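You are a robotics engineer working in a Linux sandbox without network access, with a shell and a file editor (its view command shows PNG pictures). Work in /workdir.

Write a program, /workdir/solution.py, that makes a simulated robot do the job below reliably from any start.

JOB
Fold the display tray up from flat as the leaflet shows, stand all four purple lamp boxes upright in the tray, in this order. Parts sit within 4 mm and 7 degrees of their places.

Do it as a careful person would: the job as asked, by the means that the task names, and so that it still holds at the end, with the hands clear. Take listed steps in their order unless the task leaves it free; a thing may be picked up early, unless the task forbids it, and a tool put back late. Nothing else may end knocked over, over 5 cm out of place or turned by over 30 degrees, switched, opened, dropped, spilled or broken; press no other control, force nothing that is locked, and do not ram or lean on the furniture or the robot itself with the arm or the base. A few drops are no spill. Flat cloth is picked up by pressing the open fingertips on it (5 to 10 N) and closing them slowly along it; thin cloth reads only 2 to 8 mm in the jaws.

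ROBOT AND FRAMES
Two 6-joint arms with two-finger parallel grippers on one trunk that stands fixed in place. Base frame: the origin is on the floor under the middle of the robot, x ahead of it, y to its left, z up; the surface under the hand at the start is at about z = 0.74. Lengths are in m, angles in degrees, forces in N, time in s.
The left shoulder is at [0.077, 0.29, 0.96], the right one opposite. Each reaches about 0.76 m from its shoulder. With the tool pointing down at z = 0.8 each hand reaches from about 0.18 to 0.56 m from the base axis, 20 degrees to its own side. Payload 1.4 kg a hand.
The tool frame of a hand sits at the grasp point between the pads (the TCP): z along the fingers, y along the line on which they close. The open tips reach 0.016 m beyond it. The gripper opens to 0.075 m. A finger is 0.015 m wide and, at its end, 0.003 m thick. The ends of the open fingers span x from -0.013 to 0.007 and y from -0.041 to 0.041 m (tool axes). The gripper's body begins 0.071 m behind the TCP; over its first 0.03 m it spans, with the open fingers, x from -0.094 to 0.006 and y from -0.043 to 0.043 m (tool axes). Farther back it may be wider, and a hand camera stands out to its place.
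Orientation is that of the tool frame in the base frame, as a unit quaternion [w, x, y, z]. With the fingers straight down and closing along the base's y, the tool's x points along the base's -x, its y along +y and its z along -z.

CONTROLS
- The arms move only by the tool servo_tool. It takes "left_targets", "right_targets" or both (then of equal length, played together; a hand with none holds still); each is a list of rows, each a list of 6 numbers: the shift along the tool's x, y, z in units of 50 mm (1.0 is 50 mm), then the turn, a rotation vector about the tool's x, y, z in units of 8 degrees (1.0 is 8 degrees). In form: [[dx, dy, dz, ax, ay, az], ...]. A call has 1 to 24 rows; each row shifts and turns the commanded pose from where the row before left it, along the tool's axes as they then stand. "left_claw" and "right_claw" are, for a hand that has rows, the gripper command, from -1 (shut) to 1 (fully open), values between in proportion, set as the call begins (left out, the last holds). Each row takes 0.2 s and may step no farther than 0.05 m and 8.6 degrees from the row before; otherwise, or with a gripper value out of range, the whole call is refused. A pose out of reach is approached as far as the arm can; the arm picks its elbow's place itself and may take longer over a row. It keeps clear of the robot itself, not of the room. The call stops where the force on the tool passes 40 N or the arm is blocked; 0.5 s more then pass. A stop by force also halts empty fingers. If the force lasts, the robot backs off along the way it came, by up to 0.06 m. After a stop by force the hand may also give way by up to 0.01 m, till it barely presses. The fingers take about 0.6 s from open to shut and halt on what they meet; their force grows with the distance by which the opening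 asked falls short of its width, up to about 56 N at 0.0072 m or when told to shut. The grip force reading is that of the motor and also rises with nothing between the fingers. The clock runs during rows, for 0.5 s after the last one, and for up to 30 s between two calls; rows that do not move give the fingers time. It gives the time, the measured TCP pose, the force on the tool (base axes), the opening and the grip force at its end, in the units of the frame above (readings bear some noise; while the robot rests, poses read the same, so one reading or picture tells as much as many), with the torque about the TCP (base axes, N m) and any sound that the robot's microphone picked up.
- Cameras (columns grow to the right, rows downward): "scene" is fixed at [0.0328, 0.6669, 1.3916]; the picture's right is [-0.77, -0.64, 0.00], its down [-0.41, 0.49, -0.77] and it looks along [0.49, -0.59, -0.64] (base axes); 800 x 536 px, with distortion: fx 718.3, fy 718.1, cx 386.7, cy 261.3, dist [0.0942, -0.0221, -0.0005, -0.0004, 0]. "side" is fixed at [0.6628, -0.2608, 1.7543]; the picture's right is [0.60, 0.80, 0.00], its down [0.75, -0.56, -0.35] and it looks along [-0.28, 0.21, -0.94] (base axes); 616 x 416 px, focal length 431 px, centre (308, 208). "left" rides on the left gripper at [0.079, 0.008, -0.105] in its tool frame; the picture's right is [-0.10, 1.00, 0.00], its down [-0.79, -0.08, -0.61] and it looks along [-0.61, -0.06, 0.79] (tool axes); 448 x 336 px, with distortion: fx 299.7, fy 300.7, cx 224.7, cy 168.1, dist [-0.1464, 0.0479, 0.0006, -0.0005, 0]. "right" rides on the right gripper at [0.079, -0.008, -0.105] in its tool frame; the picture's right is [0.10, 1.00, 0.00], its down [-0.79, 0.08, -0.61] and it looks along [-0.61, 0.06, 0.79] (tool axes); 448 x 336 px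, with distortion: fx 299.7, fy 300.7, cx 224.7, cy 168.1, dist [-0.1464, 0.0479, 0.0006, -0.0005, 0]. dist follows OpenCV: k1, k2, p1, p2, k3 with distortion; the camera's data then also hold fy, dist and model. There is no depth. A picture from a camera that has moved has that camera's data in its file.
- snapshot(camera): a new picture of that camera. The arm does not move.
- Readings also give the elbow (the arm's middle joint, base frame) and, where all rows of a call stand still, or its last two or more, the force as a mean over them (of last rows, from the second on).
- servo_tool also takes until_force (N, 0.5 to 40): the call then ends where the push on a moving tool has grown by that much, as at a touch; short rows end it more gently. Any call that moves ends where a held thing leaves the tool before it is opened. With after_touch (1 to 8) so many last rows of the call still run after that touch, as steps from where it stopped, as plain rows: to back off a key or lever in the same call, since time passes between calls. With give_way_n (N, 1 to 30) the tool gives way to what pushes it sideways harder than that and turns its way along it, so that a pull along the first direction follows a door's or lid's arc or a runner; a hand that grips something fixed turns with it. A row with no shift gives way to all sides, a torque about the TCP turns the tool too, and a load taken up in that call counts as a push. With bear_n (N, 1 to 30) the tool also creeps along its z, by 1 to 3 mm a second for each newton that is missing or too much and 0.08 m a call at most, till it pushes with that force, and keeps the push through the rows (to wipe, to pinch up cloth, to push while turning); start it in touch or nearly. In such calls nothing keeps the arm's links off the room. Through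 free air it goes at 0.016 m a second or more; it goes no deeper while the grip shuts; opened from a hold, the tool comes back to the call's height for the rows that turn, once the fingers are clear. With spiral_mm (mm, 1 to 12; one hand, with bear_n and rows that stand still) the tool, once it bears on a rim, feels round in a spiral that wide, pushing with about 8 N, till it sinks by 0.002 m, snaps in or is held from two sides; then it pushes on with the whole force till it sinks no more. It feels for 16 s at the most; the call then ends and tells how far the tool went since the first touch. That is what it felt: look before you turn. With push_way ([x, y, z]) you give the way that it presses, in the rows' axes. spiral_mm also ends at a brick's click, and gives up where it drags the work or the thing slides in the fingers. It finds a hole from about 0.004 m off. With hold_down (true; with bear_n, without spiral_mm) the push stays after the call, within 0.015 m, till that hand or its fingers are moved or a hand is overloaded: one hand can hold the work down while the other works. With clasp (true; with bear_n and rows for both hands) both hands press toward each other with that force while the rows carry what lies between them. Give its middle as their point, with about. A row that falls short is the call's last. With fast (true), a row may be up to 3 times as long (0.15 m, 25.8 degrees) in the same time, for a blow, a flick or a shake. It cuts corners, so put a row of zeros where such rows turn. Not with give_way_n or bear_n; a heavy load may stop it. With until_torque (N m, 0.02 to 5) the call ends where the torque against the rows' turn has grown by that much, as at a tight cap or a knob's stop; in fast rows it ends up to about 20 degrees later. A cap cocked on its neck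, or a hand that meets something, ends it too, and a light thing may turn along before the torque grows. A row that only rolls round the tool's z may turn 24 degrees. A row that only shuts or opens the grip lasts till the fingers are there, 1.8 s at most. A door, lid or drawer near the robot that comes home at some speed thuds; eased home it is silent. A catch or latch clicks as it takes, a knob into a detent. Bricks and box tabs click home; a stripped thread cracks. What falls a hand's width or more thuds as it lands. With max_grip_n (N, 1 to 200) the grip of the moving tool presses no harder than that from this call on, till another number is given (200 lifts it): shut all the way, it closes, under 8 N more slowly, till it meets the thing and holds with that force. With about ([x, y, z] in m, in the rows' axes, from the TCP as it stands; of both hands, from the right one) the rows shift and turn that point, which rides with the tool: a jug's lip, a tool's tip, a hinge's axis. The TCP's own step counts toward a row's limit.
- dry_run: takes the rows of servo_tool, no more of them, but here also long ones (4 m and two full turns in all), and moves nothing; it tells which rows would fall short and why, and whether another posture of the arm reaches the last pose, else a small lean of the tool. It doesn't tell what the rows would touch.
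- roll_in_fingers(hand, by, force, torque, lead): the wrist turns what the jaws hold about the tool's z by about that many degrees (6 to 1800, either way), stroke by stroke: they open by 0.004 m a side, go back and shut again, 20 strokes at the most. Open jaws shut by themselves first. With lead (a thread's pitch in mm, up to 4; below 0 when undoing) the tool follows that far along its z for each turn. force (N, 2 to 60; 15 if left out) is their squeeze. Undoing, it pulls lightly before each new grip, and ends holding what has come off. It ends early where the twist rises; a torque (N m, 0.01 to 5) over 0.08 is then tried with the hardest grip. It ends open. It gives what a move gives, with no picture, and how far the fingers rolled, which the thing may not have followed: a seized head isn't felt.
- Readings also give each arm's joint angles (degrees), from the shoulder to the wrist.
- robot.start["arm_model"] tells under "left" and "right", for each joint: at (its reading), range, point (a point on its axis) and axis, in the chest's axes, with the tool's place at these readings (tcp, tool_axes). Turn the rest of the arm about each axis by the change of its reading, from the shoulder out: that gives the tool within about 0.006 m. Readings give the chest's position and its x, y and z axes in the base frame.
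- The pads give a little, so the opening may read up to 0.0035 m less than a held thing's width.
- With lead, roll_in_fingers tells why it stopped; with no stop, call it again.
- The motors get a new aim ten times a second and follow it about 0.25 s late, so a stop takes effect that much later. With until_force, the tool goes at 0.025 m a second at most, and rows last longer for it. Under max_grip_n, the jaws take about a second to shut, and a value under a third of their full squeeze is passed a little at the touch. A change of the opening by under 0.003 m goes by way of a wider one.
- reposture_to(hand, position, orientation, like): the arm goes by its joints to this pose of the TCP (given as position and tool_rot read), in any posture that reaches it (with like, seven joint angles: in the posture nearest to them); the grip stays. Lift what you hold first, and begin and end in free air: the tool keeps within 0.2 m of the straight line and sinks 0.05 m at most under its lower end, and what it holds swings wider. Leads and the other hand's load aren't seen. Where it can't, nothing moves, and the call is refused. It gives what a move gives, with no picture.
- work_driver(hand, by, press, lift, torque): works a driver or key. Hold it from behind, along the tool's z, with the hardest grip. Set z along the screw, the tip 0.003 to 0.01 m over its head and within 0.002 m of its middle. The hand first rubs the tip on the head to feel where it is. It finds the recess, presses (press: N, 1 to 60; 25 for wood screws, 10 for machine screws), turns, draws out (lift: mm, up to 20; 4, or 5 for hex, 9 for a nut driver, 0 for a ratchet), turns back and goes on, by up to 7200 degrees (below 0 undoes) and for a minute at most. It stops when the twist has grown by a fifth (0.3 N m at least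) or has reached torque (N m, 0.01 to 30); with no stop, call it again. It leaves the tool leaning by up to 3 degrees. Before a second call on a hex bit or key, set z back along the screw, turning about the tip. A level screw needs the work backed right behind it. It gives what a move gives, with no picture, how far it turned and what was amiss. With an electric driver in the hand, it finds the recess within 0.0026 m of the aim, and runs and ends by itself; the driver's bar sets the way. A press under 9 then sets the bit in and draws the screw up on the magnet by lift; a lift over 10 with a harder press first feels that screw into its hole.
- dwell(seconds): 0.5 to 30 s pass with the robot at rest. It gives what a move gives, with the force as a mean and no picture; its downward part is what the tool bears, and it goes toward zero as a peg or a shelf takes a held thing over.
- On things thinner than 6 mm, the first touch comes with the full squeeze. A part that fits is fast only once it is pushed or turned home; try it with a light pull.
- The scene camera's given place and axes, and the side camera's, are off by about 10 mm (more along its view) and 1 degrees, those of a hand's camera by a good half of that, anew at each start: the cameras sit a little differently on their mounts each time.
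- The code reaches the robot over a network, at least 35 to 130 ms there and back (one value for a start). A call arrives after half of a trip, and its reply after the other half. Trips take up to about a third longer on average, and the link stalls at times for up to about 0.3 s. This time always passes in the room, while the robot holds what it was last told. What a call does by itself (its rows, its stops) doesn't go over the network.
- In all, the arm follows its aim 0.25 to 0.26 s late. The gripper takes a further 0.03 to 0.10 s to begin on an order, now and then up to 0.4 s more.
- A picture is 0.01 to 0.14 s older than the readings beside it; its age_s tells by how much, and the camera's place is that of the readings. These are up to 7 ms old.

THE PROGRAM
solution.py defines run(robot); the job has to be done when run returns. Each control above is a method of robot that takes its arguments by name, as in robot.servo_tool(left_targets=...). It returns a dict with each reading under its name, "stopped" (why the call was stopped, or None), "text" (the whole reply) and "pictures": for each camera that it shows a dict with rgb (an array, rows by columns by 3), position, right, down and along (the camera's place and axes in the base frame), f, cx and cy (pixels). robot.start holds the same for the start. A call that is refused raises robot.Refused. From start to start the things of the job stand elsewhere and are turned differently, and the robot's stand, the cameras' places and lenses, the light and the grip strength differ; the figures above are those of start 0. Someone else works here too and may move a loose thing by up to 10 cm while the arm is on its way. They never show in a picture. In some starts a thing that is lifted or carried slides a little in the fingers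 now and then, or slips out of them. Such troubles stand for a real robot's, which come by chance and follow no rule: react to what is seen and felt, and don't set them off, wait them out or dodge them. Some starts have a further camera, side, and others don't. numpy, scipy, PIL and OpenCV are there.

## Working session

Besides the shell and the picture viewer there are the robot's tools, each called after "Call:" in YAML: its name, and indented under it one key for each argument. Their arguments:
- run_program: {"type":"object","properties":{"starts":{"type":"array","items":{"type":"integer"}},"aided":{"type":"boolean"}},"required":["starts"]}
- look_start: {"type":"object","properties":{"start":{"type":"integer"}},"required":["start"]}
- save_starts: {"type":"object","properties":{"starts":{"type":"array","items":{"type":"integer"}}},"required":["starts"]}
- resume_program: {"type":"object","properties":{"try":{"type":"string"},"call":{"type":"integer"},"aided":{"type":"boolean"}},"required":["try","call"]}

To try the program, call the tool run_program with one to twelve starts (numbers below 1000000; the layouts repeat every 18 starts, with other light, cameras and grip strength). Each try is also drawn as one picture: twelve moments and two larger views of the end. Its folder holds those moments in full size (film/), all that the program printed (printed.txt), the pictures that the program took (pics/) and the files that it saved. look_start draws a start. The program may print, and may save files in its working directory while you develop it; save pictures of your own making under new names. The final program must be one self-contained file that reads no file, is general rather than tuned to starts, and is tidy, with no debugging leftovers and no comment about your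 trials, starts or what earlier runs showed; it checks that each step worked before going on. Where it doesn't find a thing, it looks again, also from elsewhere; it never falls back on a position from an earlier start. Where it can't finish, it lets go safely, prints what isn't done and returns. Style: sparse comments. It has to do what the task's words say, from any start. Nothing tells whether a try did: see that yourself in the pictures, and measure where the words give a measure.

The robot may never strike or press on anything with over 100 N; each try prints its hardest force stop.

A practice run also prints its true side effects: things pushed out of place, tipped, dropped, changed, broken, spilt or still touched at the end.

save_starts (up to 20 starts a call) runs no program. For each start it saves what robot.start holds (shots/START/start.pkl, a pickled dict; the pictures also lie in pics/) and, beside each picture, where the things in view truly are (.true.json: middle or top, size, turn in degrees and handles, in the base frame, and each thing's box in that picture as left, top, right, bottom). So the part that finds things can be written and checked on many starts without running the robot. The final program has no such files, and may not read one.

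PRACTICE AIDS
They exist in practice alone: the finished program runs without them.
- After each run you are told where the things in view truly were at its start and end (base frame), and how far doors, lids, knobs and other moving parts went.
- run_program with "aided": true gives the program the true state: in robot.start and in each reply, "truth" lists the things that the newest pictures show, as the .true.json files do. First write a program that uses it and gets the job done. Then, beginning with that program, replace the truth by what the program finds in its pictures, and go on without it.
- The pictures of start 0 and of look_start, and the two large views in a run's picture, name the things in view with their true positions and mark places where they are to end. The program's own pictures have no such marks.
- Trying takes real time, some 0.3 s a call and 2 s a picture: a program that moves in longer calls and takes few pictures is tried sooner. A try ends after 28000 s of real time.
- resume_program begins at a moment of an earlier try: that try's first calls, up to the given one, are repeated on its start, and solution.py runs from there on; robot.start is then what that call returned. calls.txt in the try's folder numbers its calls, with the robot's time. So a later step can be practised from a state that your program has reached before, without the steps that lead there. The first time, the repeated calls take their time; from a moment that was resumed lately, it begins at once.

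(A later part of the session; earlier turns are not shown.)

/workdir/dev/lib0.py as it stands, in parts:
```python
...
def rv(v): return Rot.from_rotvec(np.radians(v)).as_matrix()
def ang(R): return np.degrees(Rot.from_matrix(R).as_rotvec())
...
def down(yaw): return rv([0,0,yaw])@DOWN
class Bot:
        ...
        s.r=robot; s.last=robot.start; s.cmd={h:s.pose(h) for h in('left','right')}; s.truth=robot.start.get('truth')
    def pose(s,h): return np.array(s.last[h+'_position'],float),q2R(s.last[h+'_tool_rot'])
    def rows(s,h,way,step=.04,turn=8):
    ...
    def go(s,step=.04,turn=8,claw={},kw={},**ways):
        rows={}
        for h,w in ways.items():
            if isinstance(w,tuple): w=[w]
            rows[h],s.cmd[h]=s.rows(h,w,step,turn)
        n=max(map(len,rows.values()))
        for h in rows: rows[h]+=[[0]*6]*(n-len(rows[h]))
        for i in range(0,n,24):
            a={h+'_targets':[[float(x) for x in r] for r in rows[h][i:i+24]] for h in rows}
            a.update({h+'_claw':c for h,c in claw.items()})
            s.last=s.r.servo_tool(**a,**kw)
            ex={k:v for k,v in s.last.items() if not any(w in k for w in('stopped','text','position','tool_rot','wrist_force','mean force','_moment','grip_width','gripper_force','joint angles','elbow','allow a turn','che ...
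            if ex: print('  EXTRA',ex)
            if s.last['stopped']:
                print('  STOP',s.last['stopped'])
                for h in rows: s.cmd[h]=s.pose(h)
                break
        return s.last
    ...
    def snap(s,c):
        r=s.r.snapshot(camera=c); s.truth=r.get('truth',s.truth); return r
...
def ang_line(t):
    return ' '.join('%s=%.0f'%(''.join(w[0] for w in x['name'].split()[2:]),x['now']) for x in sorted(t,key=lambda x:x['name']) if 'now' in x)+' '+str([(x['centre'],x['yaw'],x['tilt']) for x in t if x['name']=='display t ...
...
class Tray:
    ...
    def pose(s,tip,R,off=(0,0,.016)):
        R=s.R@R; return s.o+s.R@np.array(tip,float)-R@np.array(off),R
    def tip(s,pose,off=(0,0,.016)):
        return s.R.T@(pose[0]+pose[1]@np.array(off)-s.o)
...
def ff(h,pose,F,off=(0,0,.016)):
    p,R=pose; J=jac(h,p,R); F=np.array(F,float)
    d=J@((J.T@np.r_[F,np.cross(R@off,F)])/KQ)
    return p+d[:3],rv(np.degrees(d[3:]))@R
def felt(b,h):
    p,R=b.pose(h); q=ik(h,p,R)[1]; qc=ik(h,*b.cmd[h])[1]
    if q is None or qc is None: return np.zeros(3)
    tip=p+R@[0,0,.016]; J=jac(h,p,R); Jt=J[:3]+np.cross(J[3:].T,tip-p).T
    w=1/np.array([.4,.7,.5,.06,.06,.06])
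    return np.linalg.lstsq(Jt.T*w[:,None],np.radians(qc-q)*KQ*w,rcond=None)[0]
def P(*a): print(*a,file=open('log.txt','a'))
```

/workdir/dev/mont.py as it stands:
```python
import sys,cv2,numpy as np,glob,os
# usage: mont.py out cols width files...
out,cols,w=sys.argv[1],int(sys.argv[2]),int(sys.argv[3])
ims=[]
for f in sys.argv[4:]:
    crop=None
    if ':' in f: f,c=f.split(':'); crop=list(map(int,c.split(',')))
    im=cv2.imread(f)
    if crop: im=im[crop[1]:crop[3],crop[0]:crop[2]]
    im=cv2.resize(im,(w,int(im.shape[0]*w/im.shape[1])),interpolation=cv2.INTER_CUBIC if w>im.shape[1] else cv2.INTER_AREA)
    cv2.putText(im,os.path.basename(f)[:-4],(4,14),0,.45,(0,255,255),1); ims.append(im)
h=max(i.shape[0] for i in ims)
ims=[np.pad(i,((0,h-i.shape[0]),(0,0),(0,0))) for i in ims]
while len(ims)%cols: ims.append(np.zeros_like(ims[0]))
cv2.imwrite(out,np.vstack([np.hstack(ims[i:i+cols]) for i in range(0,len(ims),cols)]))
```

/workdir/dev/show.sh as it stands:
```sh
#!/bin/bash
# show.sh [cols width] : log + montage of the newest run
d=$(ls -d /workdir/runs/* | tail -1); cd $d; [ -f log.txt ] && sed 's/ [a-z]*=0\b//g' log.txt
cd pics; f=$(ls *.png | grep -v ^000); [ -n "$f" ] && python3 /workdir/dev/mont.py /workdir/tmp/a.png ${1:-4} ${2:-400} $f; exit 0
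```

```bash
/workdir/dev/show.sh 4 400 | sed 's/\[(.*//' | tail -n +6
```

```text
a3.2 | near [32.9 71.4  3.3] far [102.6  71.3  -1.4] tilt 3.9 [  0.3  -0.4 -17.3] w 0.0678 0.1 0.0 
sq | near [34.6 72.8  2.3] far [100.2  72.8  -2.6] tilt 4.2 [  3.2   0.  -23.1] w 0.0638 11.8 -0.0 
sq | near [36.  72.6  2.2] far [99.8 72.6 -2.5] tilt 4.2 [  3.2  -0.1 -24.3] w 0.0619 14.7 0.0 
r1 | near [34.8 71.4  1.8] far [98.5 71.1  1.2] tilt 0.5 [  3.2   0.2 -23.7] w 0.0617 16.4 4.6 bw=5 
r2 | near [34.5 71.2  1.5] far [97.9 70.9  5. ] tilt -3.1 [  3.4   0.3 -23.6] w 0.0615 15.8 8.9 bw=9 
r3 | near [33.  71.7  0.7] far [95.9 71.3  7.8] tilt -6.5 [  3.9   0.1 -24.2] w 0.0613 14.4 13.3 bw=13 
r4 | near [32.  72.2 -0.7] far [93.8 71.7 10.6] tilt -10.4 [  4.1   0.  -23.7] w 0.0609 15.2 18.1 bw=18 
r5 | near [35.7 72.3 -0.9] far [93.6 72.  14.6] tilt -15.0 [  3.9  -0.1 -22.8] w 0.058 11.3 22.7 bw=23 
r6 | near [41.1 72.3 -1.6] far [91.4 72.  16.3] tilt -19.6 [  3.6  -0.3 -21.8] w 0.0514 8.1 25.7 bw=26 
r7 | near [45.5 71.2 -2. ] far [77.9 70.6 12.2] tilt -23.7 [  3.7  -0.5 -22. ] w 0.0334 0.1 5.2 bw=5 low=1 
r8 | near [45.1 71.7 -3.6] far [63.2 71.3  6. ] tilt -28.0 [  3.2  -0.8 -21.7] w 0.0185 0.1 5.3 bw=5 low=1 
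open | near [42.6 72.7 -4.9] far [106.2  71.7  36.1] tilt -32.8 [ -0.2  -1.6 -20. ] w 0.0737 0.1 5.3 bw=5 low=1 row=1 
off | near [32.4 72.2 29.5] far [100.3  71.5  65.8] tilt -28.1 [-0.8 -0.2  0.7] w 0.075 0.0 5.5 bw=6 
off | near [31.9 71.9 30.5] far [99.9 71.3 66.6] tilt -28.0 [-0.4 -0.2  0.4] w 0.075 0.0 5.5 bw=6 
```

View /workdir/tmp/a.png

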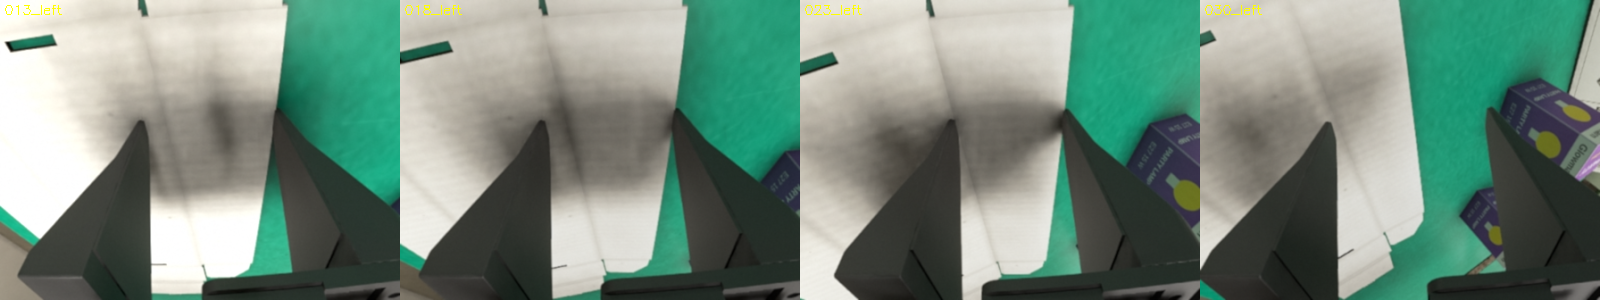

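```bash
cd /workdir/dev && cat > a2.py <<'E'
from lib0 import *
import json,collections
S=[0,1,2,3,4,5,7,8,9,10,11,12,13,14,15,16,17]
acc=collections.defaultdict(list); tiles=[]
for i in S:
    t=json.load(open(f'../shots/{i}/pics/000_scene.true.json'))['things']
    d={x['name'][13:]:x for x in t if x['name'].startswith('display')}
    o=np.array(d['']['centre'][:2]); v=np.array(d['left inner wall']['centre'][:2])-d['right inner wall']['centre'][:2]; v/=np.linalg.norm(v); u=np.array([v[1],-v[0]])
    for k,x in d.items():
        for f in('centre','pivot'):
            if f in x: q=np.array(x[f][:2])-o; acc[k.replace('left ','').replace('right ','').replace('front ','').replace('back ',''),f].append(np.abs([q@u,q@v]))
    st=pickle.load(open(f'../shots/{i}/start.pkl','rb'))
    xs,ys=np.meshgrid(np.arange(1.0,0.0,-.004),np.arange(.7,-.7,-.004),indexing='ij'); Pw=np.dstack([xs,ys,np.full_like(xs,.74)])
    out=np.zeros(xs.shape+(3,),np.uint8); got=np.zeros(xs.shape,bool)
    for cn in('side','scene'):
        c=st['pictures'].get(cn)
        if c is None: continue
        q=(Pw-c['position'])@np.array([c['right'],c['down'],c['along']]).T; x,y=q[...,0]/q[...,2],q[...,1]/q[...,2]; r=x*x+y*y; k=c.get('dist',[0,0]); s=1+k[0]*r+k[1]*r*r
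        U=(c['cx']+c['f']*x*s).astype('f4');V=(c['cy']+c['f']*y*s).astype('f4'); im=cv2.remap(c['rgb'][...,::-1].copy(),U,V,1); ok=(im.sum(2)>0)&(r<1)&~got
        out[ok]=im[ok]; got|=ok
    for x in(.2,.4,.6): cv2.line(out,(0,int((1-x)/.004)),(350,int((1-x)/.004)),(0,0,255),1)
    cv2.line(out,(175,0),(175,250),(0,0,255),1); cv2.putText(out,f"{i} {'side' in st['pictures']}",(4,14),0,.5,(0,255,255),1); tiles.append(out)
for k,v in acc.items(): print(k,(np.mean(v,0)*1000).round(2),(np.std(v,0)*1000).round(1))
tiles+= [tiles[0]*0]*3
cv2.imwrite('../tmp/a.png',np.vstack([np.hstack(tiles[i:i+5]) for i in range(0,20,5)]))
E
python3 a2.py
```

```text
Traceback (most recent call last):
  File "/workdir/dev/a2.py", line 8, in <module>
    o=np.array(d['']['centre'][:2]); v=np.array(d['left inner wall']['centre'][:2])-d['right inner wall']['centre'][:2]; v/=np.linalg.norm(v); u=np.array([v[1],-v[0]])
                                                ~^^^^^^^^^^^^^^^^^^^
KeyError: 'left inner wall'
```

View /workdir/tmp/a.png

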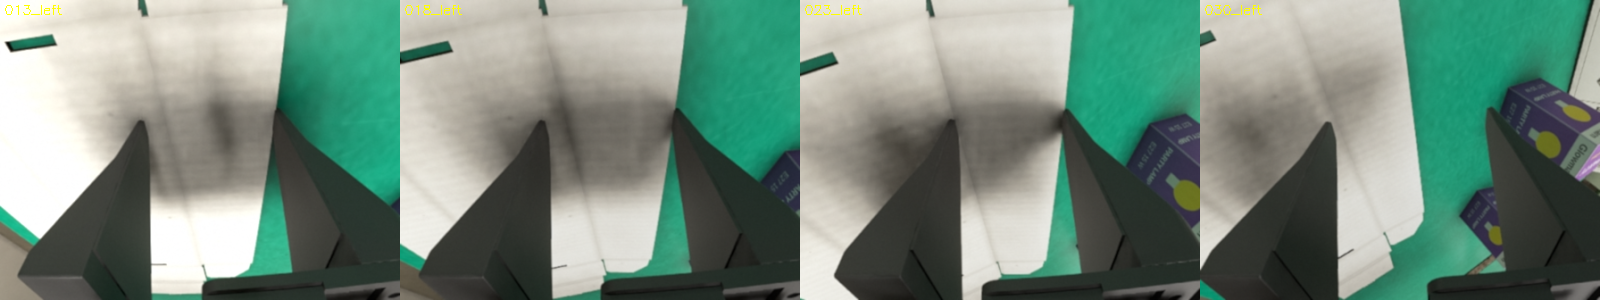

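```bash
cd /workdir; ls; ls dev runs; cat dev/lib0.py; cat dev/e4.py
```

```text
dev
pics
runs
shots
solution.py
start0
tmp
dev:
a1.py
a2.py
e1.py
e2.py
e3.py
e4.py
lib0.py
mont.py
show.sh

runs:
002_start10
003_start17
004_start17
005_start17
006_start17
007_start17
008_start17
009_start17
010_start17
011_start17
012_start17
013_start17
014_start17
import numpy as np, cv2, pickle, time
from scipy.spatial.transform import Rotation as Rot
np.set_printoptions(precision=4, suppress=True, linewidth=160)
def q2R(q): return Rot.from_quat([q[1],q[2],q[3],q[0]]).as_matrix()
def rv(v): return Rot.from_rotvec(np.radians(v)).as_matrix()
def ang(R): return np.degrees(Rot.from_matrix(R).as_rotvec())
DOWN=np.diag([-1.,1,-1])
def down(yaw): return rv([0,0,yaw])@DOWN
class Bot:
    def __init__(s,robot):
        s.r=robot; s.last=robot.start; s.cmd={h:s.pose(h) for h in('left','right')}; s.truth=robot.start.get('truth')
    def pose(s,h): return np.array(s.last[h+'_position'],float),q2R(s.last[h+'_tool_rot'])
    def rows(s,h,way,step=.04,turn=8):
        p,R=s.cmd[h]; out=[]
        for P,Q in way:
            P=np.array(P,float); w=ang(R.T@Q)
            n=max(1,int(np.ceil(max(np.linalg.norm(P-p)/step,np.linalg.norm(w)/turn))))
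            d=(P-p)/n
            for i in range(n):
                out.append([*(R.T@d/.05),*(w/n/8)]); R=R@rv(w/n); p=p+d
        return out,(p,R)
    def go(s,step=.04,turn=8,claw={},kw={},**ways):
        rows={}
        for h,w in ways.items():
            if isinstance(w,tuple): w=[w]
            rows[h],s.cmd[h]=s.rows(h,w,step,turn)
        n=max(map(len,rows.values()))
        for h in rows: rows[h]+=[[0]*6]*(n-len(rows[h]))
        for i in range(0,n,24):
            a={h+'_targets':[[float(x) for x in r] for r in rows[h][i:i+24]] for h in rows}
            a.update({h+'_claw':c for h,c in claw.items()})
            s.last=s.r.servo_tool(**a,**kw)
            ex={k:v for k,v in s.last.items() if not any(w in k for w in('stopped','text','position','tool_rot','wrist_force','mean force','_moment','grip_width','gripper_force','joint angles','elbow','allow a turn','chest','truth','pictures','stops so far')) and k!='t'}
            if ex: print('  EXTRA',ex)
            if s.last['stopped']:
                print('  STOP',s.last['stopped'])
                for h in rows: s.cmd[h]=s.pose(h)
                break
        return s.last
    def show(s,h,tag=''):
        p,R=s.pose(h); P,Q=s.cmd[h]
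        print(tag,h,'t',s.last['t'],'p',p,'err',(p-P)*1000,'rot',ang(R@Q.T).round(1),'F',s.last[h+'_wrist_force'],'w',s.last[h+'_grip_width'])
    def snap(s,c):
        r=s.r.snapshot(camera=c); s.truth=r.get('truth',s.truth); return r
    def angles(s,c='scene'):
        s.snap(c)
        t=s.truth['things'] if isinstance(s.truth,dict) else s.truth
        print('   ',{''.join(w[0] for w in x['name'].split()[2:]):x['now'] for x in t if 'now' in x},[(x['centre'],x['yaw'],x['tilt']) for x in t if x['name']=='display tray'])
def ang_line(t):
    return ' '.join('%s=%.0f'%(''.join(w[0] for w in x['name'].split()[2:]),x['now']) for x in sorted(t,key=lambda x:x['name']) if 'now' in x)+' '+str([(x['centre'],x['yaw'],x['tilt']) for x in t if x['name']=='display tray'])
def ik(h,p,R):
    s=1 if h=='left' else -1
    W=np.array(p)+R@[-.0442,0,-.1663]-[.06,.3*s,.96]
    az=np.arctan2(W[1],W[0]); e=np.array([np.cos(az),np.sin(az),0]); n=np.array([-e[1],e[0],0])
    z=R[:,2]; j6=np.degrees(np.arcsin(z@n)); pit=np.arctan2(z@e,-z[2])
    r=W@e-.02-.074*np.sin(pit); hh=W[2]+.074*np.cos(pit); d=np.hypot(r,hh)
    L1,L2=.264,.2523
    if d>L1+L2: return d,None
    a=np.arccos((L1*L1+d*d-L2*L2)/(2*L1*d)); g=np.arccos((L1*L1+L2*L2-d*d)/(2*L1*L2))
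    j2=90-np.degrees(np.arctan2(hh,r)+a); j4=180-np.degrees(g)+13.76
    j5=180-np.degrees(pit)-j2-j4
    x0=-(e*np.cos(pit)+np.array([0,0,1])*np.sin(pit))
    j7=np.degrees(np.arctan2(np.cross(x0,R[:,0])@z,x0@R[:,0]))
    return d,np.array([np.degrees(az),j2,j4,j5,j6,j7])
class Tray:
    def __init__(s,truth):
        t=[x for x in truth if x['name']=='display tray'][0]
        s.yaw=(t['yaw']+180)%180-90; s.R=rv([0,0,s.yaw]); s.o=np.array([*t['centre'][:2],.74])
    def pose(s,tip,R,off=(0,0,.016)):
        R=s.R@R; return s.o+s.R@np.array(tip,float)-R@np.array(off),R
    def tip(s,pose,off=(0,0,.016)):
        return s.R.T@(pose[0]+pose[1]@np.array(off)-s.o)
def jac(h,p,R):
    """6x6 Jacobian at point p (TCP) for joints (az, shoulder, elbow, pitch, yaw, roll) as ik() counts them."""
    s=1 if h=='left' else -1
    d,q=ik(h,p,R); az,j2,j4,j5,j6,j7=np.radians(q)
    e=np.array([np.cos(az),np.sin(az),0]); n=np.array([-e[1],e[0],0]); Z=np.array([0,0,1.])
    B=np.array([.06,.3*s,.96]); S=B+.02*e; E=S+.264*(e*np.sin(j2)+Z*np.cos(j2))
    pit=np.pi-j2-j4-j5; dn=e*np.sin(pit)-Z*np.cos(pit)
    W=np.array(p)+R@[-.0442,0,-.1663]; P5=W-.074*dn
    ax=[Z,n,n,n,np.cross(dn,n),R[:,2]]; pt=[B,S,E,P5,W,W]
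    return np.array([[*np.cross(a,p-o),*a] for a,o in zip(ax,pt)]).T
LOG=[]
def log(b,tag=''):
    LOG.append((tag,dict(b.cmd),{k:v for k,v in b.last.items() if k!='pictures'})); pickle.dump(LOG,open('log.pkl','wb'))
KQ=np.array([80,80,80,10,10,10.])
def ff(h,pose,F,off=(0,0,.016)):
    p,R=pose; J=jac(h,p,R); F=np.array(F,float)
    d=J@((J.T@np.r_[F,np.cross(R@off,F)])/KQ)
    return p+d[:3],rv(np.degrees(d[3:]))@R
def felt(b,h):
    p,R=b.pose(h); q=ik(h,p,R)[1]; qc=ik(h,*b.cmd[h])[1]
    if q is None or qc is None: return np.zeros(3)
    tip=p+R@[0,0,.016]; J=jac(h,p,R); Jt=J[:3]+np.cross(J[3:].T,tip-p).T
    w=1/np.array([.4,.7,.5,.06,.06,.06])
    return np.linalg.lstsq(Jt.T*w[:,None],np.radians(qc-q)*KQ*w,rcond=None)[0]
def P(*a): print(*a,file=open('log.txt','a'))
def run(robot):
    b=Bot(robot); T=Tray(b.truth)
    def offs(): 
        w=b.last['left_grip_width']/2+.001; return np.array([0,-w,.016]),np.array([0,w,.016])
    def tilt(): return ang(T.R.T@b.pose('left')[1]@R0.T)[1]
    def rep(tag):
        n,f=offs(); F=T.R.T@felt(b,'left')
        P(tag,'| near',(T.tip(b.pose('left'),n)*1000).round(1),'far',(T.tip(b.pose('left'),f)*1000).round(1),'tilt %.1f'%tilt(),F.round(1),'w',b.last['left_grip_width'],b.last['left_gripper_force'],'%.1f'%fw(),ang_line(b.last['truth']).replace('=-0','=0'))
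    def L(tip,a,off,F=(0,0,0)): return ff('left',T.pose(tip,rv([0,a,0])@R0,off),T.R@F,off)
    def fw(): return [x['now'] for x in b.last['truth'] if x['name'].endswith('back wall')][0]
    R0=rv([-10,0,0])@down(-90)
    mid=np.array([0,0,.016])
    b.go(right=([.35,-.25,.95],down(0)),left=L([.067,.07,.12],7,mid),claw=dict(left=.8))
    b.go(left=L([.067,.07,.02],7,mid))
    b.go(left=L([.067,.07,.0],7,mid),step=.005); rep('land')
    t=T.tip(b.pose('left'),mid); lo=1
    for a in np.arange(6,-5,-.7):
        b.go(left=L([t[0],t[1],.002],a,mid,[0,0,-16]),step=.005); rep('a%.1f'%a)
        z=T.tip(b.pose('left'),offs()[1])[2]; lo=min(lo,z)
        if z>lo+.0005: break
    n=T.tip(b.pose('left'),offs()[0])
    a=tilt()
    b.go(left=[L(n,a,offs()[0],[0,0,-24])]*4,claw=dict(left=-1),kw=dict(max_grip_n=10)); rep('sq')
    b.go(left=[L(n,a,offs()[0],[0,0,-24])]*4,claw=dict(left=-1),kw=dict(max_grip_n=18)); rep('sq')
    b.snap('left')
    for i in range(1,13):
        b.go(left=L(n,a-4*i,offs()[0],[0,0,-24+i*.6]),claw=dict(left=-1),kw=dict(max_grip_n=18)); rep('r%d'%i)
        if i%3==0: b.snap('left')
        if b.last['left_grip_width']<.03: break
    b.go(left=[b.cmd['left']]*4,claw=dict(left=1)); rep('open')
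    b.go(left=L(n+[0,0,.03],a-4*i,offs()[0])); rep('off')
    b.go(left=[b.cmd['left']]*20); rep('off')
    b.snap('left')
```

View /workdir/start0/pics/000_scene.png

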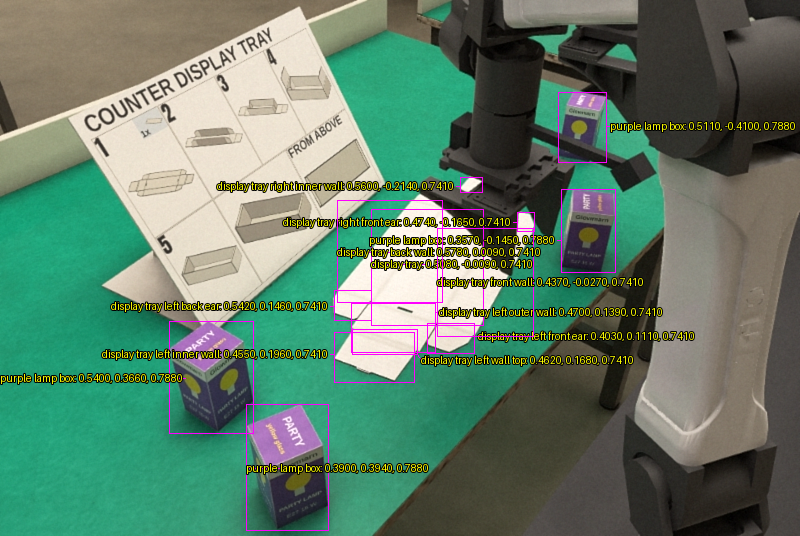

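```bash
cd /workdir; cat dev/a2.py; cat shots/17/pics/000_scene.json; python -c "
import json
for t in json.load(open('shots/17/pics/000_side.true.json'))['things']: print(t)"
```

```text
from lib0 import *
import json,collections
S=[0,1,2,3,4,5,7,8,9,10,11,12,13,14,15,16,17]
acc=collections.defaultdict(list); tiles=[]
for i in S:
    t=json.load(open(f'../shots/{i}/pics/000_scene.true.json'))['things']
    d={x['name'][13:]:x for x in t if x['name'].startswith('display')}
    o=np.array(d['']['centre'][:2]); v=np.array(d['left inner wall']['centre'][:2])-d['right inner wall']['centre'][:2]; v/=np.linalg.norm(v); u=np.array([v[1],-v[0]])
    for k,x in d.items():
        for f in('centre','pivot'):
            if f in x: q=np.array(x[f][:2])-o; acc[k.replace('left ','').replace('right ','').replace('front ','').replace('back ',''),f].append(np.abs([q@u,q@v]))
    st=pickle.load(open(f'../shots/{i}/start.pkl','rb'))
    xs,ys=np.meshgrid(np.arange(1.0,0.0,-.004),np.arange(.7,-.7,-.004),indexing='ij'); Pw=np.dstack([xs,ys,np.full_like(xs,.74)])
    out=np.zeros(xs.shape+(3,),np.uint8); got=np.zeros(xs.shape,bool)
    for cn in('side','scene'):
        c=st['pictures'].get(cn)
        if c is None: continue
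        q=(Pw-c['position'])@np.array([c['right'],c['down'],c['along']]).T; x,y=q[...,0]/q[...,2],q[...,1]/q[...,2]; r=x*x+y*y; k=c.get('dist',[0,0]); s=1+k[0]*r+k[1]*r*r
        U=(c['cx']+c['f']*x*s).astype('f4');V=(c['cy']+c['f']*y*s).astype('f4'); im=cv2.remap(c['rgb'][...,::-1].copy(),U,V,1); ok=(im.sum(2)>0)&(r<1)&~got
        out[ok]=im[ok]; got|=ok
    for x in(.2,.4,.6): cv2.line(out,(0,int((1-x)/.004)),(350,int((1-x)/.004)),(0,0,255),1)
    cv2.line(out,(175,0),(175,250),(0,0,255),1); cv2.putText(out,f"{i} {'side' in st['pictures']}",(4,14),0,.5,(0,255,255),1); tiles.append(out)
for k,v in acc.items(): print(k,(np.mean(v,0)*1000).round(2),(np.std(v,0)*1000).round(1))
tiles+= [tiles[0]*0]*3
cv2.imwrite('../tmp/a.png',np.vstack([np.hstack(tiles[i:i+5]) for i in range(0,20,5)]))
{"position": [0.112, -0.3924, 1.6547], "right": [0.8307, -0.5568, 0.0], "down": [-0.473, -0.7056, -0.5276], "along": [0.2937, 0.4383, -0.8495], "f": 444.0, "cx": 386.7, "cy": 261.3, "fy": 443.8, "dist": [0.0942, -0.0221, -0.0005, -0.0004, 0], "model": "radial", "age_s": 0.1}{'name': 'display tray', 'centre': [0.376, -0.001, 0.741], 'size': [0.251, 0.093, 0.003], 'yaw': -93.0, 'tilt': 0, 'foot_top_z': [0.74, 0.743], 'box': [267, 235, 375, 292]}
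{'name': 'purple lamp box', 'centre': [0.528, 0.413, 0.788], 'size': [0.054, 0.054, 0.097], 'yaw': 162.0, 'tilt': 0, 'foot_top_z': [0.74, 0.837], 'box': [119, 225, 156, 259]}
{'name': 'purple lamp box', 'centre': [0.399, 0.424, 0.788], 'size': [0.054, 0.054, 0.097], 'yaw': 149.0, 'tilt': 0, 'foot_top_z': [0.74, 0.837], 'box': [121, 277, 162, 313]}
{'name': 'purple lamp box', 'centre': [0.563, -0.213, 0.788], 'size': [0.054, 0.054, 0.097], 'yaw': -125.0, 'tilt': 0, 'foot_top_z': [0.74, 0.837], 'box': [368, 146, 400, 187]}
{'name': 'purple lamp box', 'centre': [0.601, -0.044, 0.788], 'size': [0.054, 0.054, 0.097], 'yaw': 166.0, 'tilt': 0, 'foot_top_z': [0.74, 0.837], 'box': [303, 151, 326, 187]}
{'name': 'display tray left inner wall', 'centre': [0.388, 0.21, 0.741], 'handles': [[0.389, 0.229, 0.741]], 'moves': 'turns', 'axis': [1.0, -0.05, 0.0], 'pivot': [0.386, 0.185, 0.741], 'now': -0.0, 'shut_open': [90.0, 0.0], 'box': [226, 261, 249, 299]}
{'name': 'display tray left wall top', 'centre': [0.386, 0.181, 0.741], 'moves': 'turns', 'axis': [1.0, -0.05, 0.0], 'pivot': [0.386, 0.178, 0.741], 'now': -0.0, 'shut_open': [90.0, 0.0], 'box': [243, 261, 252, 296]}
{'name': 'display tray left front ear', 'centre': [0.313, 0.145, 0.741], 'handles': [[0.317, 0.16, 0.741]], 'moves': 'turns', 'axis': [1.0, -0.05, 0.0], 'pivot': [0.309, 0.126, 0.741], 'now': 0.0, 'shut_open': [90.0, 0.0], 'box': [258, 293, 279, 314]}
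{'name': 'display tray left outer wall', 'centre': [0.385, 0.152, 0.741], 'moves': 'turns', 'axis': [1.0, -0.05, 0.0], 'pivot': [0.383, 0.125, 0.741], 'now': 0.0, 'shut_open': [90.0, 0.0], 'box': [245, 255, 274, 297]}
{'name': 'display tray left back ear', 'centre': [0.455, 0.138, 0.741], 'handles': [[0.453, 0.152, 0.741]], 'moves': 'turns', 'axis': [1.0, -0.05, 0.0], 'pivot': [0.457, 0.118, 0.741], 'now': 0.0, 'shut_open': [90.0, 0.0], 'box': [249, 236, 268, 257]}
{'name': 'display tray front wall', 'centre': [0.303, 0.003, 0.741], 'moves': 'turns', 'axis': [0.05, 1.0, 0.0], 'pivot': [0.33, 0.002, 0.741], 'now': -0.0, 'shut_open': [90.0, 0.0], 'box': [275, 271, 379, 313]}
{'name': 'display tray right inner wall', 'centre': [0.365, -0.212, 0.741], 'handles': [[0.364, -0.23, 0.741]], 'moves': 'turns', 'axis': [-1.0, 0.05, 0.0], 'pivot': [0.366, -0.186, 0.741], 'now': -0.0, 'shut_open': [90.0, 0.0], 'box': [390, 228, 419, 265]}
{'name': 'display tray back wall', 'centre': [0.449, -0.005, 0.741], 'moves': 'turns', 'axis': [-0.05, -1.0, 0.0], 'pivot': [0.423, -0.003, 0.741], 'now': -0.0, 'shut_open': [90.0, 0.0], 'box': [264, 216, 365, 255]}
{'name': 'display tray right wall top', 'centre': [0.366, -0.183, 0.741], 'moves': 'turns', 'axis': [-1.0, 0.05, 0.0], 'pivot': [0.367, -0.179, 0.741], 'now': -0.0, 'shut_open': [90.0, 0.0], 'box': [388, 231, 399, 265]}
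{'name': 'display tray right outer wall', 'centre': [0.368, -0.153, 0.741], 'moves': 'turns', 'axis': [-1.0, 0.05, 0.0], 'pivot': [0.369, -0.126, 0.741], 'now': 0.0, 'shut_open': [90.0, 0.0], 'box': [366, 230, 397, 271]}
{'name': 'display tray right front ear', 'centre': [0.297, -0.139, 0.741], 'handles': [[0.3, -0.154, 0.741]], 'moves': 'turns', 'axis': [-1.0, 0.05, 0.0], 'pivot': [0.296, -0.119, 0.741], 'now': 0.0, 'shut_open': [90.0, 0.0], 'box': [374, 269, 395, 292]}
```

```bash
cd /workdir/dev; python - <<'E'
s=open('a2.py').read()
s=s.replace("""    t=json.load(open(f'../shots/{i}/pics/000_scene.true.json'))['things']
""","""    import glob
    t=sum([json.load(open(f))['things'] for f in glob.glob(f'../shots/{i}/pics/000_*.true.json')],[])
""")
s=s.replace("v=np.array(d['left inner wall']['centre'][:2])-d['right inner wall']['centre'][:2]; v/=np.linalg.norm(v); u=np.array([v[1],-v[0]])","a=np.radians(d['']['yaw']); v=np.array([np.cos(a),np.sin(a)]); u=np.array([v[1],-v[0]])")
open('a2.py','w').write(s)
E
python a2.py
```

```text
('', 'centre') [0. 0.] [0. 0.]
('ear', 'centre') [ 71.4  142.36] [0.8 0.6]
('ear', 'pivot') [ 73.74 122.41] [0.8 0.6]
('wall top', 'centre') [  0.95 182.4 ] [0.5 0.4]
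('wall top', 'pivot') [  0.95 178.84] [0.5 0.4]
('outer wall', 'centre') [  0.76 152.56] [0.4 0.4]
('outer wall', 'pivot') [  0.69 125.76] [0.4 0.4]
('inner wall', 'centre') [  0.92 211.43] [0.6 0.4]
('inner wall', 'pivot') [  0.88 185.69] [0.5 0.4]
('wall', 'centre') [73.15  0.43] [0.4 0.3]
('wall', 'pivot') [46.58  0.39] [0.5 0.3]
```

View /workdir/tmp/a.png

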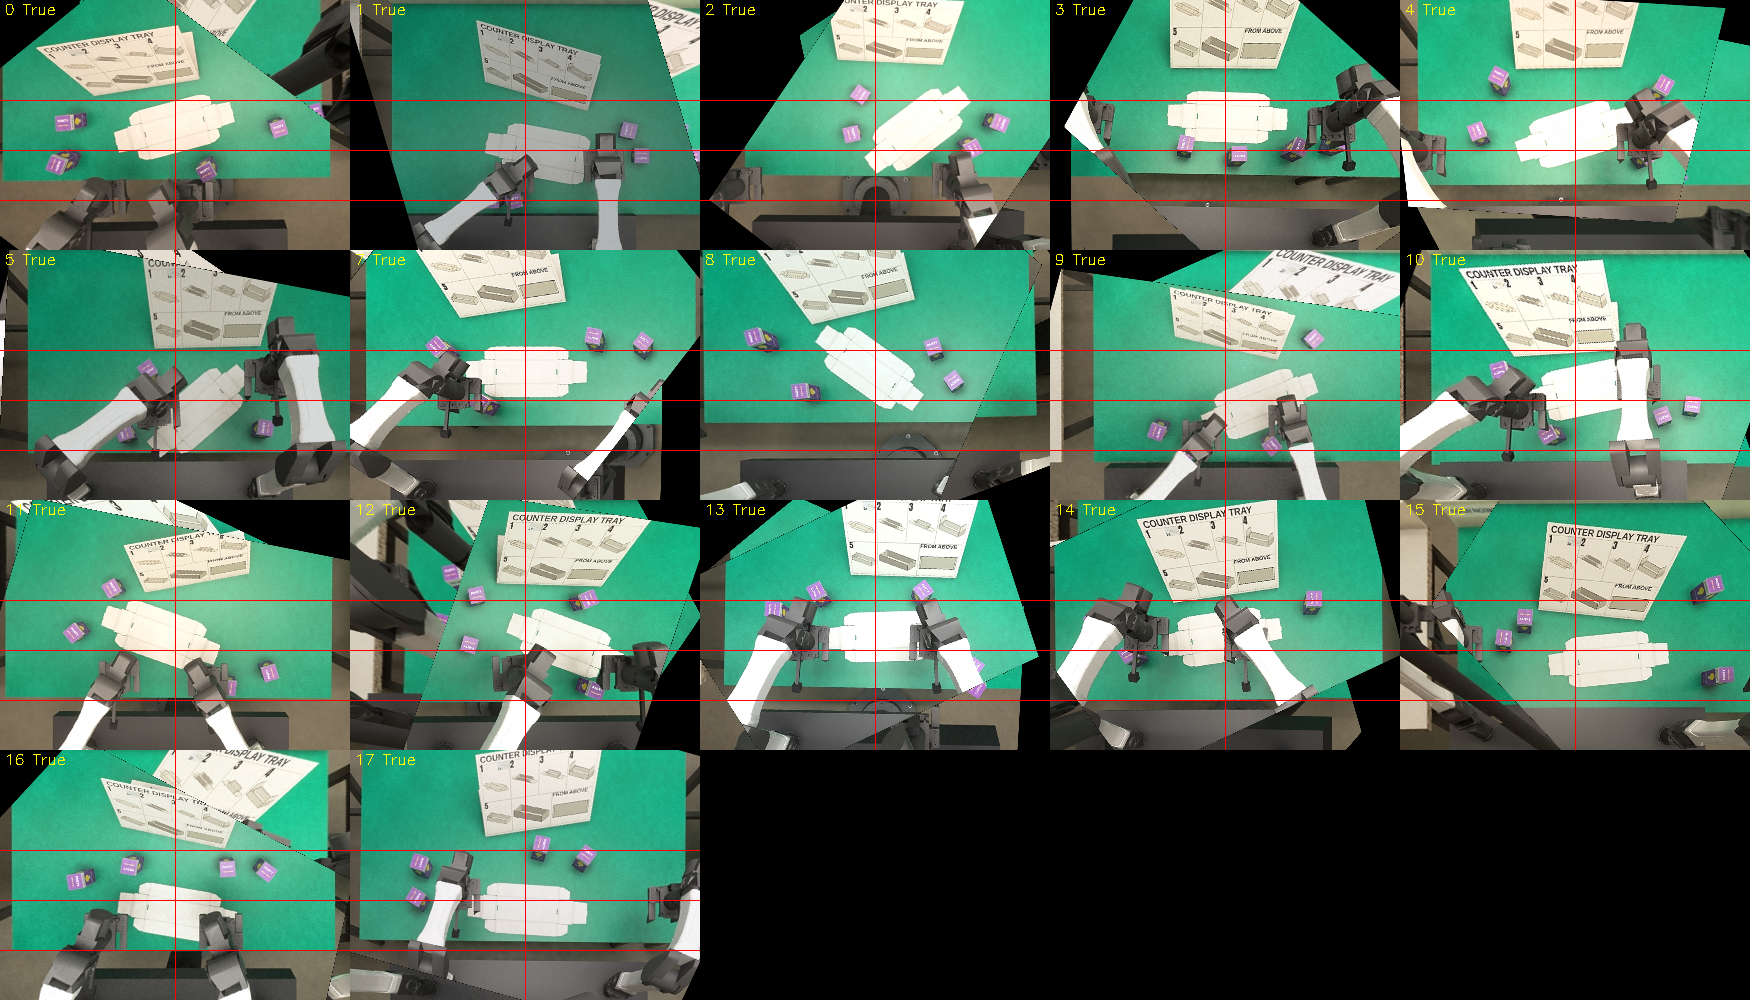

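```bash
cd /workdir/dev; cat show.sh; cat > e5.py <<'E'
def run(robot):
    b=Bot(robot); T=Tray(b.truth)
    def offs(): 
        w=b.last['left_grip_width']/2+.001; return np.array([0,-w,.016]),np.array([0,w,.016])
    def tilt(): return ang(T.R.T@b.pose('left')[1]@R0.T)[1]
    def rep(tag):
        n,f=offs(); F=T.R.T@felt(b,'left')
        P(tag,'| near',(T.tip(b.pose('left'),n)*1000).round(1),'far',(T.tip(b.pose('left'),f)*1000).round(1),'tilt %.1f'%tilt(),F.round(1),'w',b.last['left_grip_width'],b.last['left_gripper_force'],ang_line(b.last['truth']).replace('=-0','=0').replace(' ','')[:8],[(x['centre'],x['yaw'],x['tilt']) for x in b.last['truth'] if x['name']=='display tray'])
    def L(tip,a,off,F=(0,0,0)): return ff('left',T.pose(tip,rv([0,a,0])@R0,off),T.R@F,off)
    R0=rv([-10,0,0])@down(-90)
    mid=np.array([0,0,.016])
    b.go(right=([.35,-.3,.95],down(0)),left=T.pose([.0,.12,.2],rv([0,-25,0])@down(0)))
    b.snap('left')
    b.go(left=T.pose([.0,.0,.2],rv([0,-25,0])@down(0))); b.snap('left')
    b.go(left=T.pose([.0,.12,.1],rv([0,-25,0])@down(0))); b.snap('left')
    b.go(left=L([.07,.07,.12],4,mid),claw=dict(left=.7))
    b.go(left=L([.07,.07,.02],4,mid))
    b.go(left=L([.07,.07,.0],4,mid),step=.005); rep('land')
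    t=T.tip(b.pose('left'),mid); a=tilt()
    for i in range(4):
        b.go(left=[L([t[0],t[1],.002],a,mid,[0,0,-20])]*2,step=.005); rep('lev'); a=tilt()
    a0=a
    for k,rock in enumerate((36,45,35)):
        n=T.tip(b.pose('left'),offs()[0]); o=offs()[0]
        b.go(left=[L(n,a0+1,o,[0,0,-22])]*5,claw=dict(left=-1),kw=dict(max_grip_n=14)); rep('sq')
        b.snap('left'); o=offs()[0]
        b.go(left=[L(n,a0+1-x,o,[0,0,-22]) for x in np.linspace(0,rock,8)[1:]],claw=dict(left=-1),kw=dict(max_grip_n=14)); rep('rock')
        b.snap('left')
        b.go(left=[b.cmd['left']]*2,claw=dict(left=.7)); rep('open'); o=offs()[0]
        n=np.array([.042,.07,.003])
        b.go(left=[L(n+[0,0,.004],a0-x,o) for x in np.linspace(rock,2,6)]); rep('back')
        b.go(left=[L(n,a0-1,o,[0,0,-16])]*2); rep('land')
    b.go(left=[L(n,a0-1,o,[0,0,-16])]*4,claw=dict(left=-.3),kw=dict(max_grip_n=14)); rep('sq')
    b.snap('left')
    b.go(left=[L(n,a0-1,offs()[0],[0,0,-16])]*4,claw=dict(left=-1),kw=dict(max_grip_n=200)); rep('sq')
    b.snap('left')
    n=np.array([.0465,.07,.003])
    for x in (10,20,30):
        b.go(left=L(n,a0-x,mid,[0,0,-10])); rep('over')
    b.go(left=L(n,a0,mid,[0,0,-3])); rep('up')
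    b.go(left=[b.cmd['left']]*2,claw=dict(left=0)); rep('open')
    b.go(left=[b.cmd['left']]*20); rep('wait')
    b.go(left=[b.cmd['left']]*3,claw=dict(left=-1)); rep('shut')
    p,R=b.cmd['left']
    b.go(left=(p+[0,.1,.005],rv([0,0,35])@R)); rep('moved')
    b.go(left=[b.cmd['left']]*2,claw=dict(left=0)); rep('open')
    b.go(left=(b.cmd['left'][0]+[0,0,.1],b.cmd['left'][1]))
E
cat lib0.py e5.py > ../solution.py
```

```text
#!/bin/bash
# show.sh [cols width] : log + montage of the newest run
d=$(ls -d /workdir/runs/* | tail -1); cd $d; [ -f log.txt ] && sed 's/ [a-z]*=0\b//g' log.txt
cd pics; f=$(ls *.png | grep -v ^000); [ -n "$f" ] && python3 /workdir/dev/mont.py /workdir/tmp/a.png ${1:-4} ${2:-400} $f; exit 0
```

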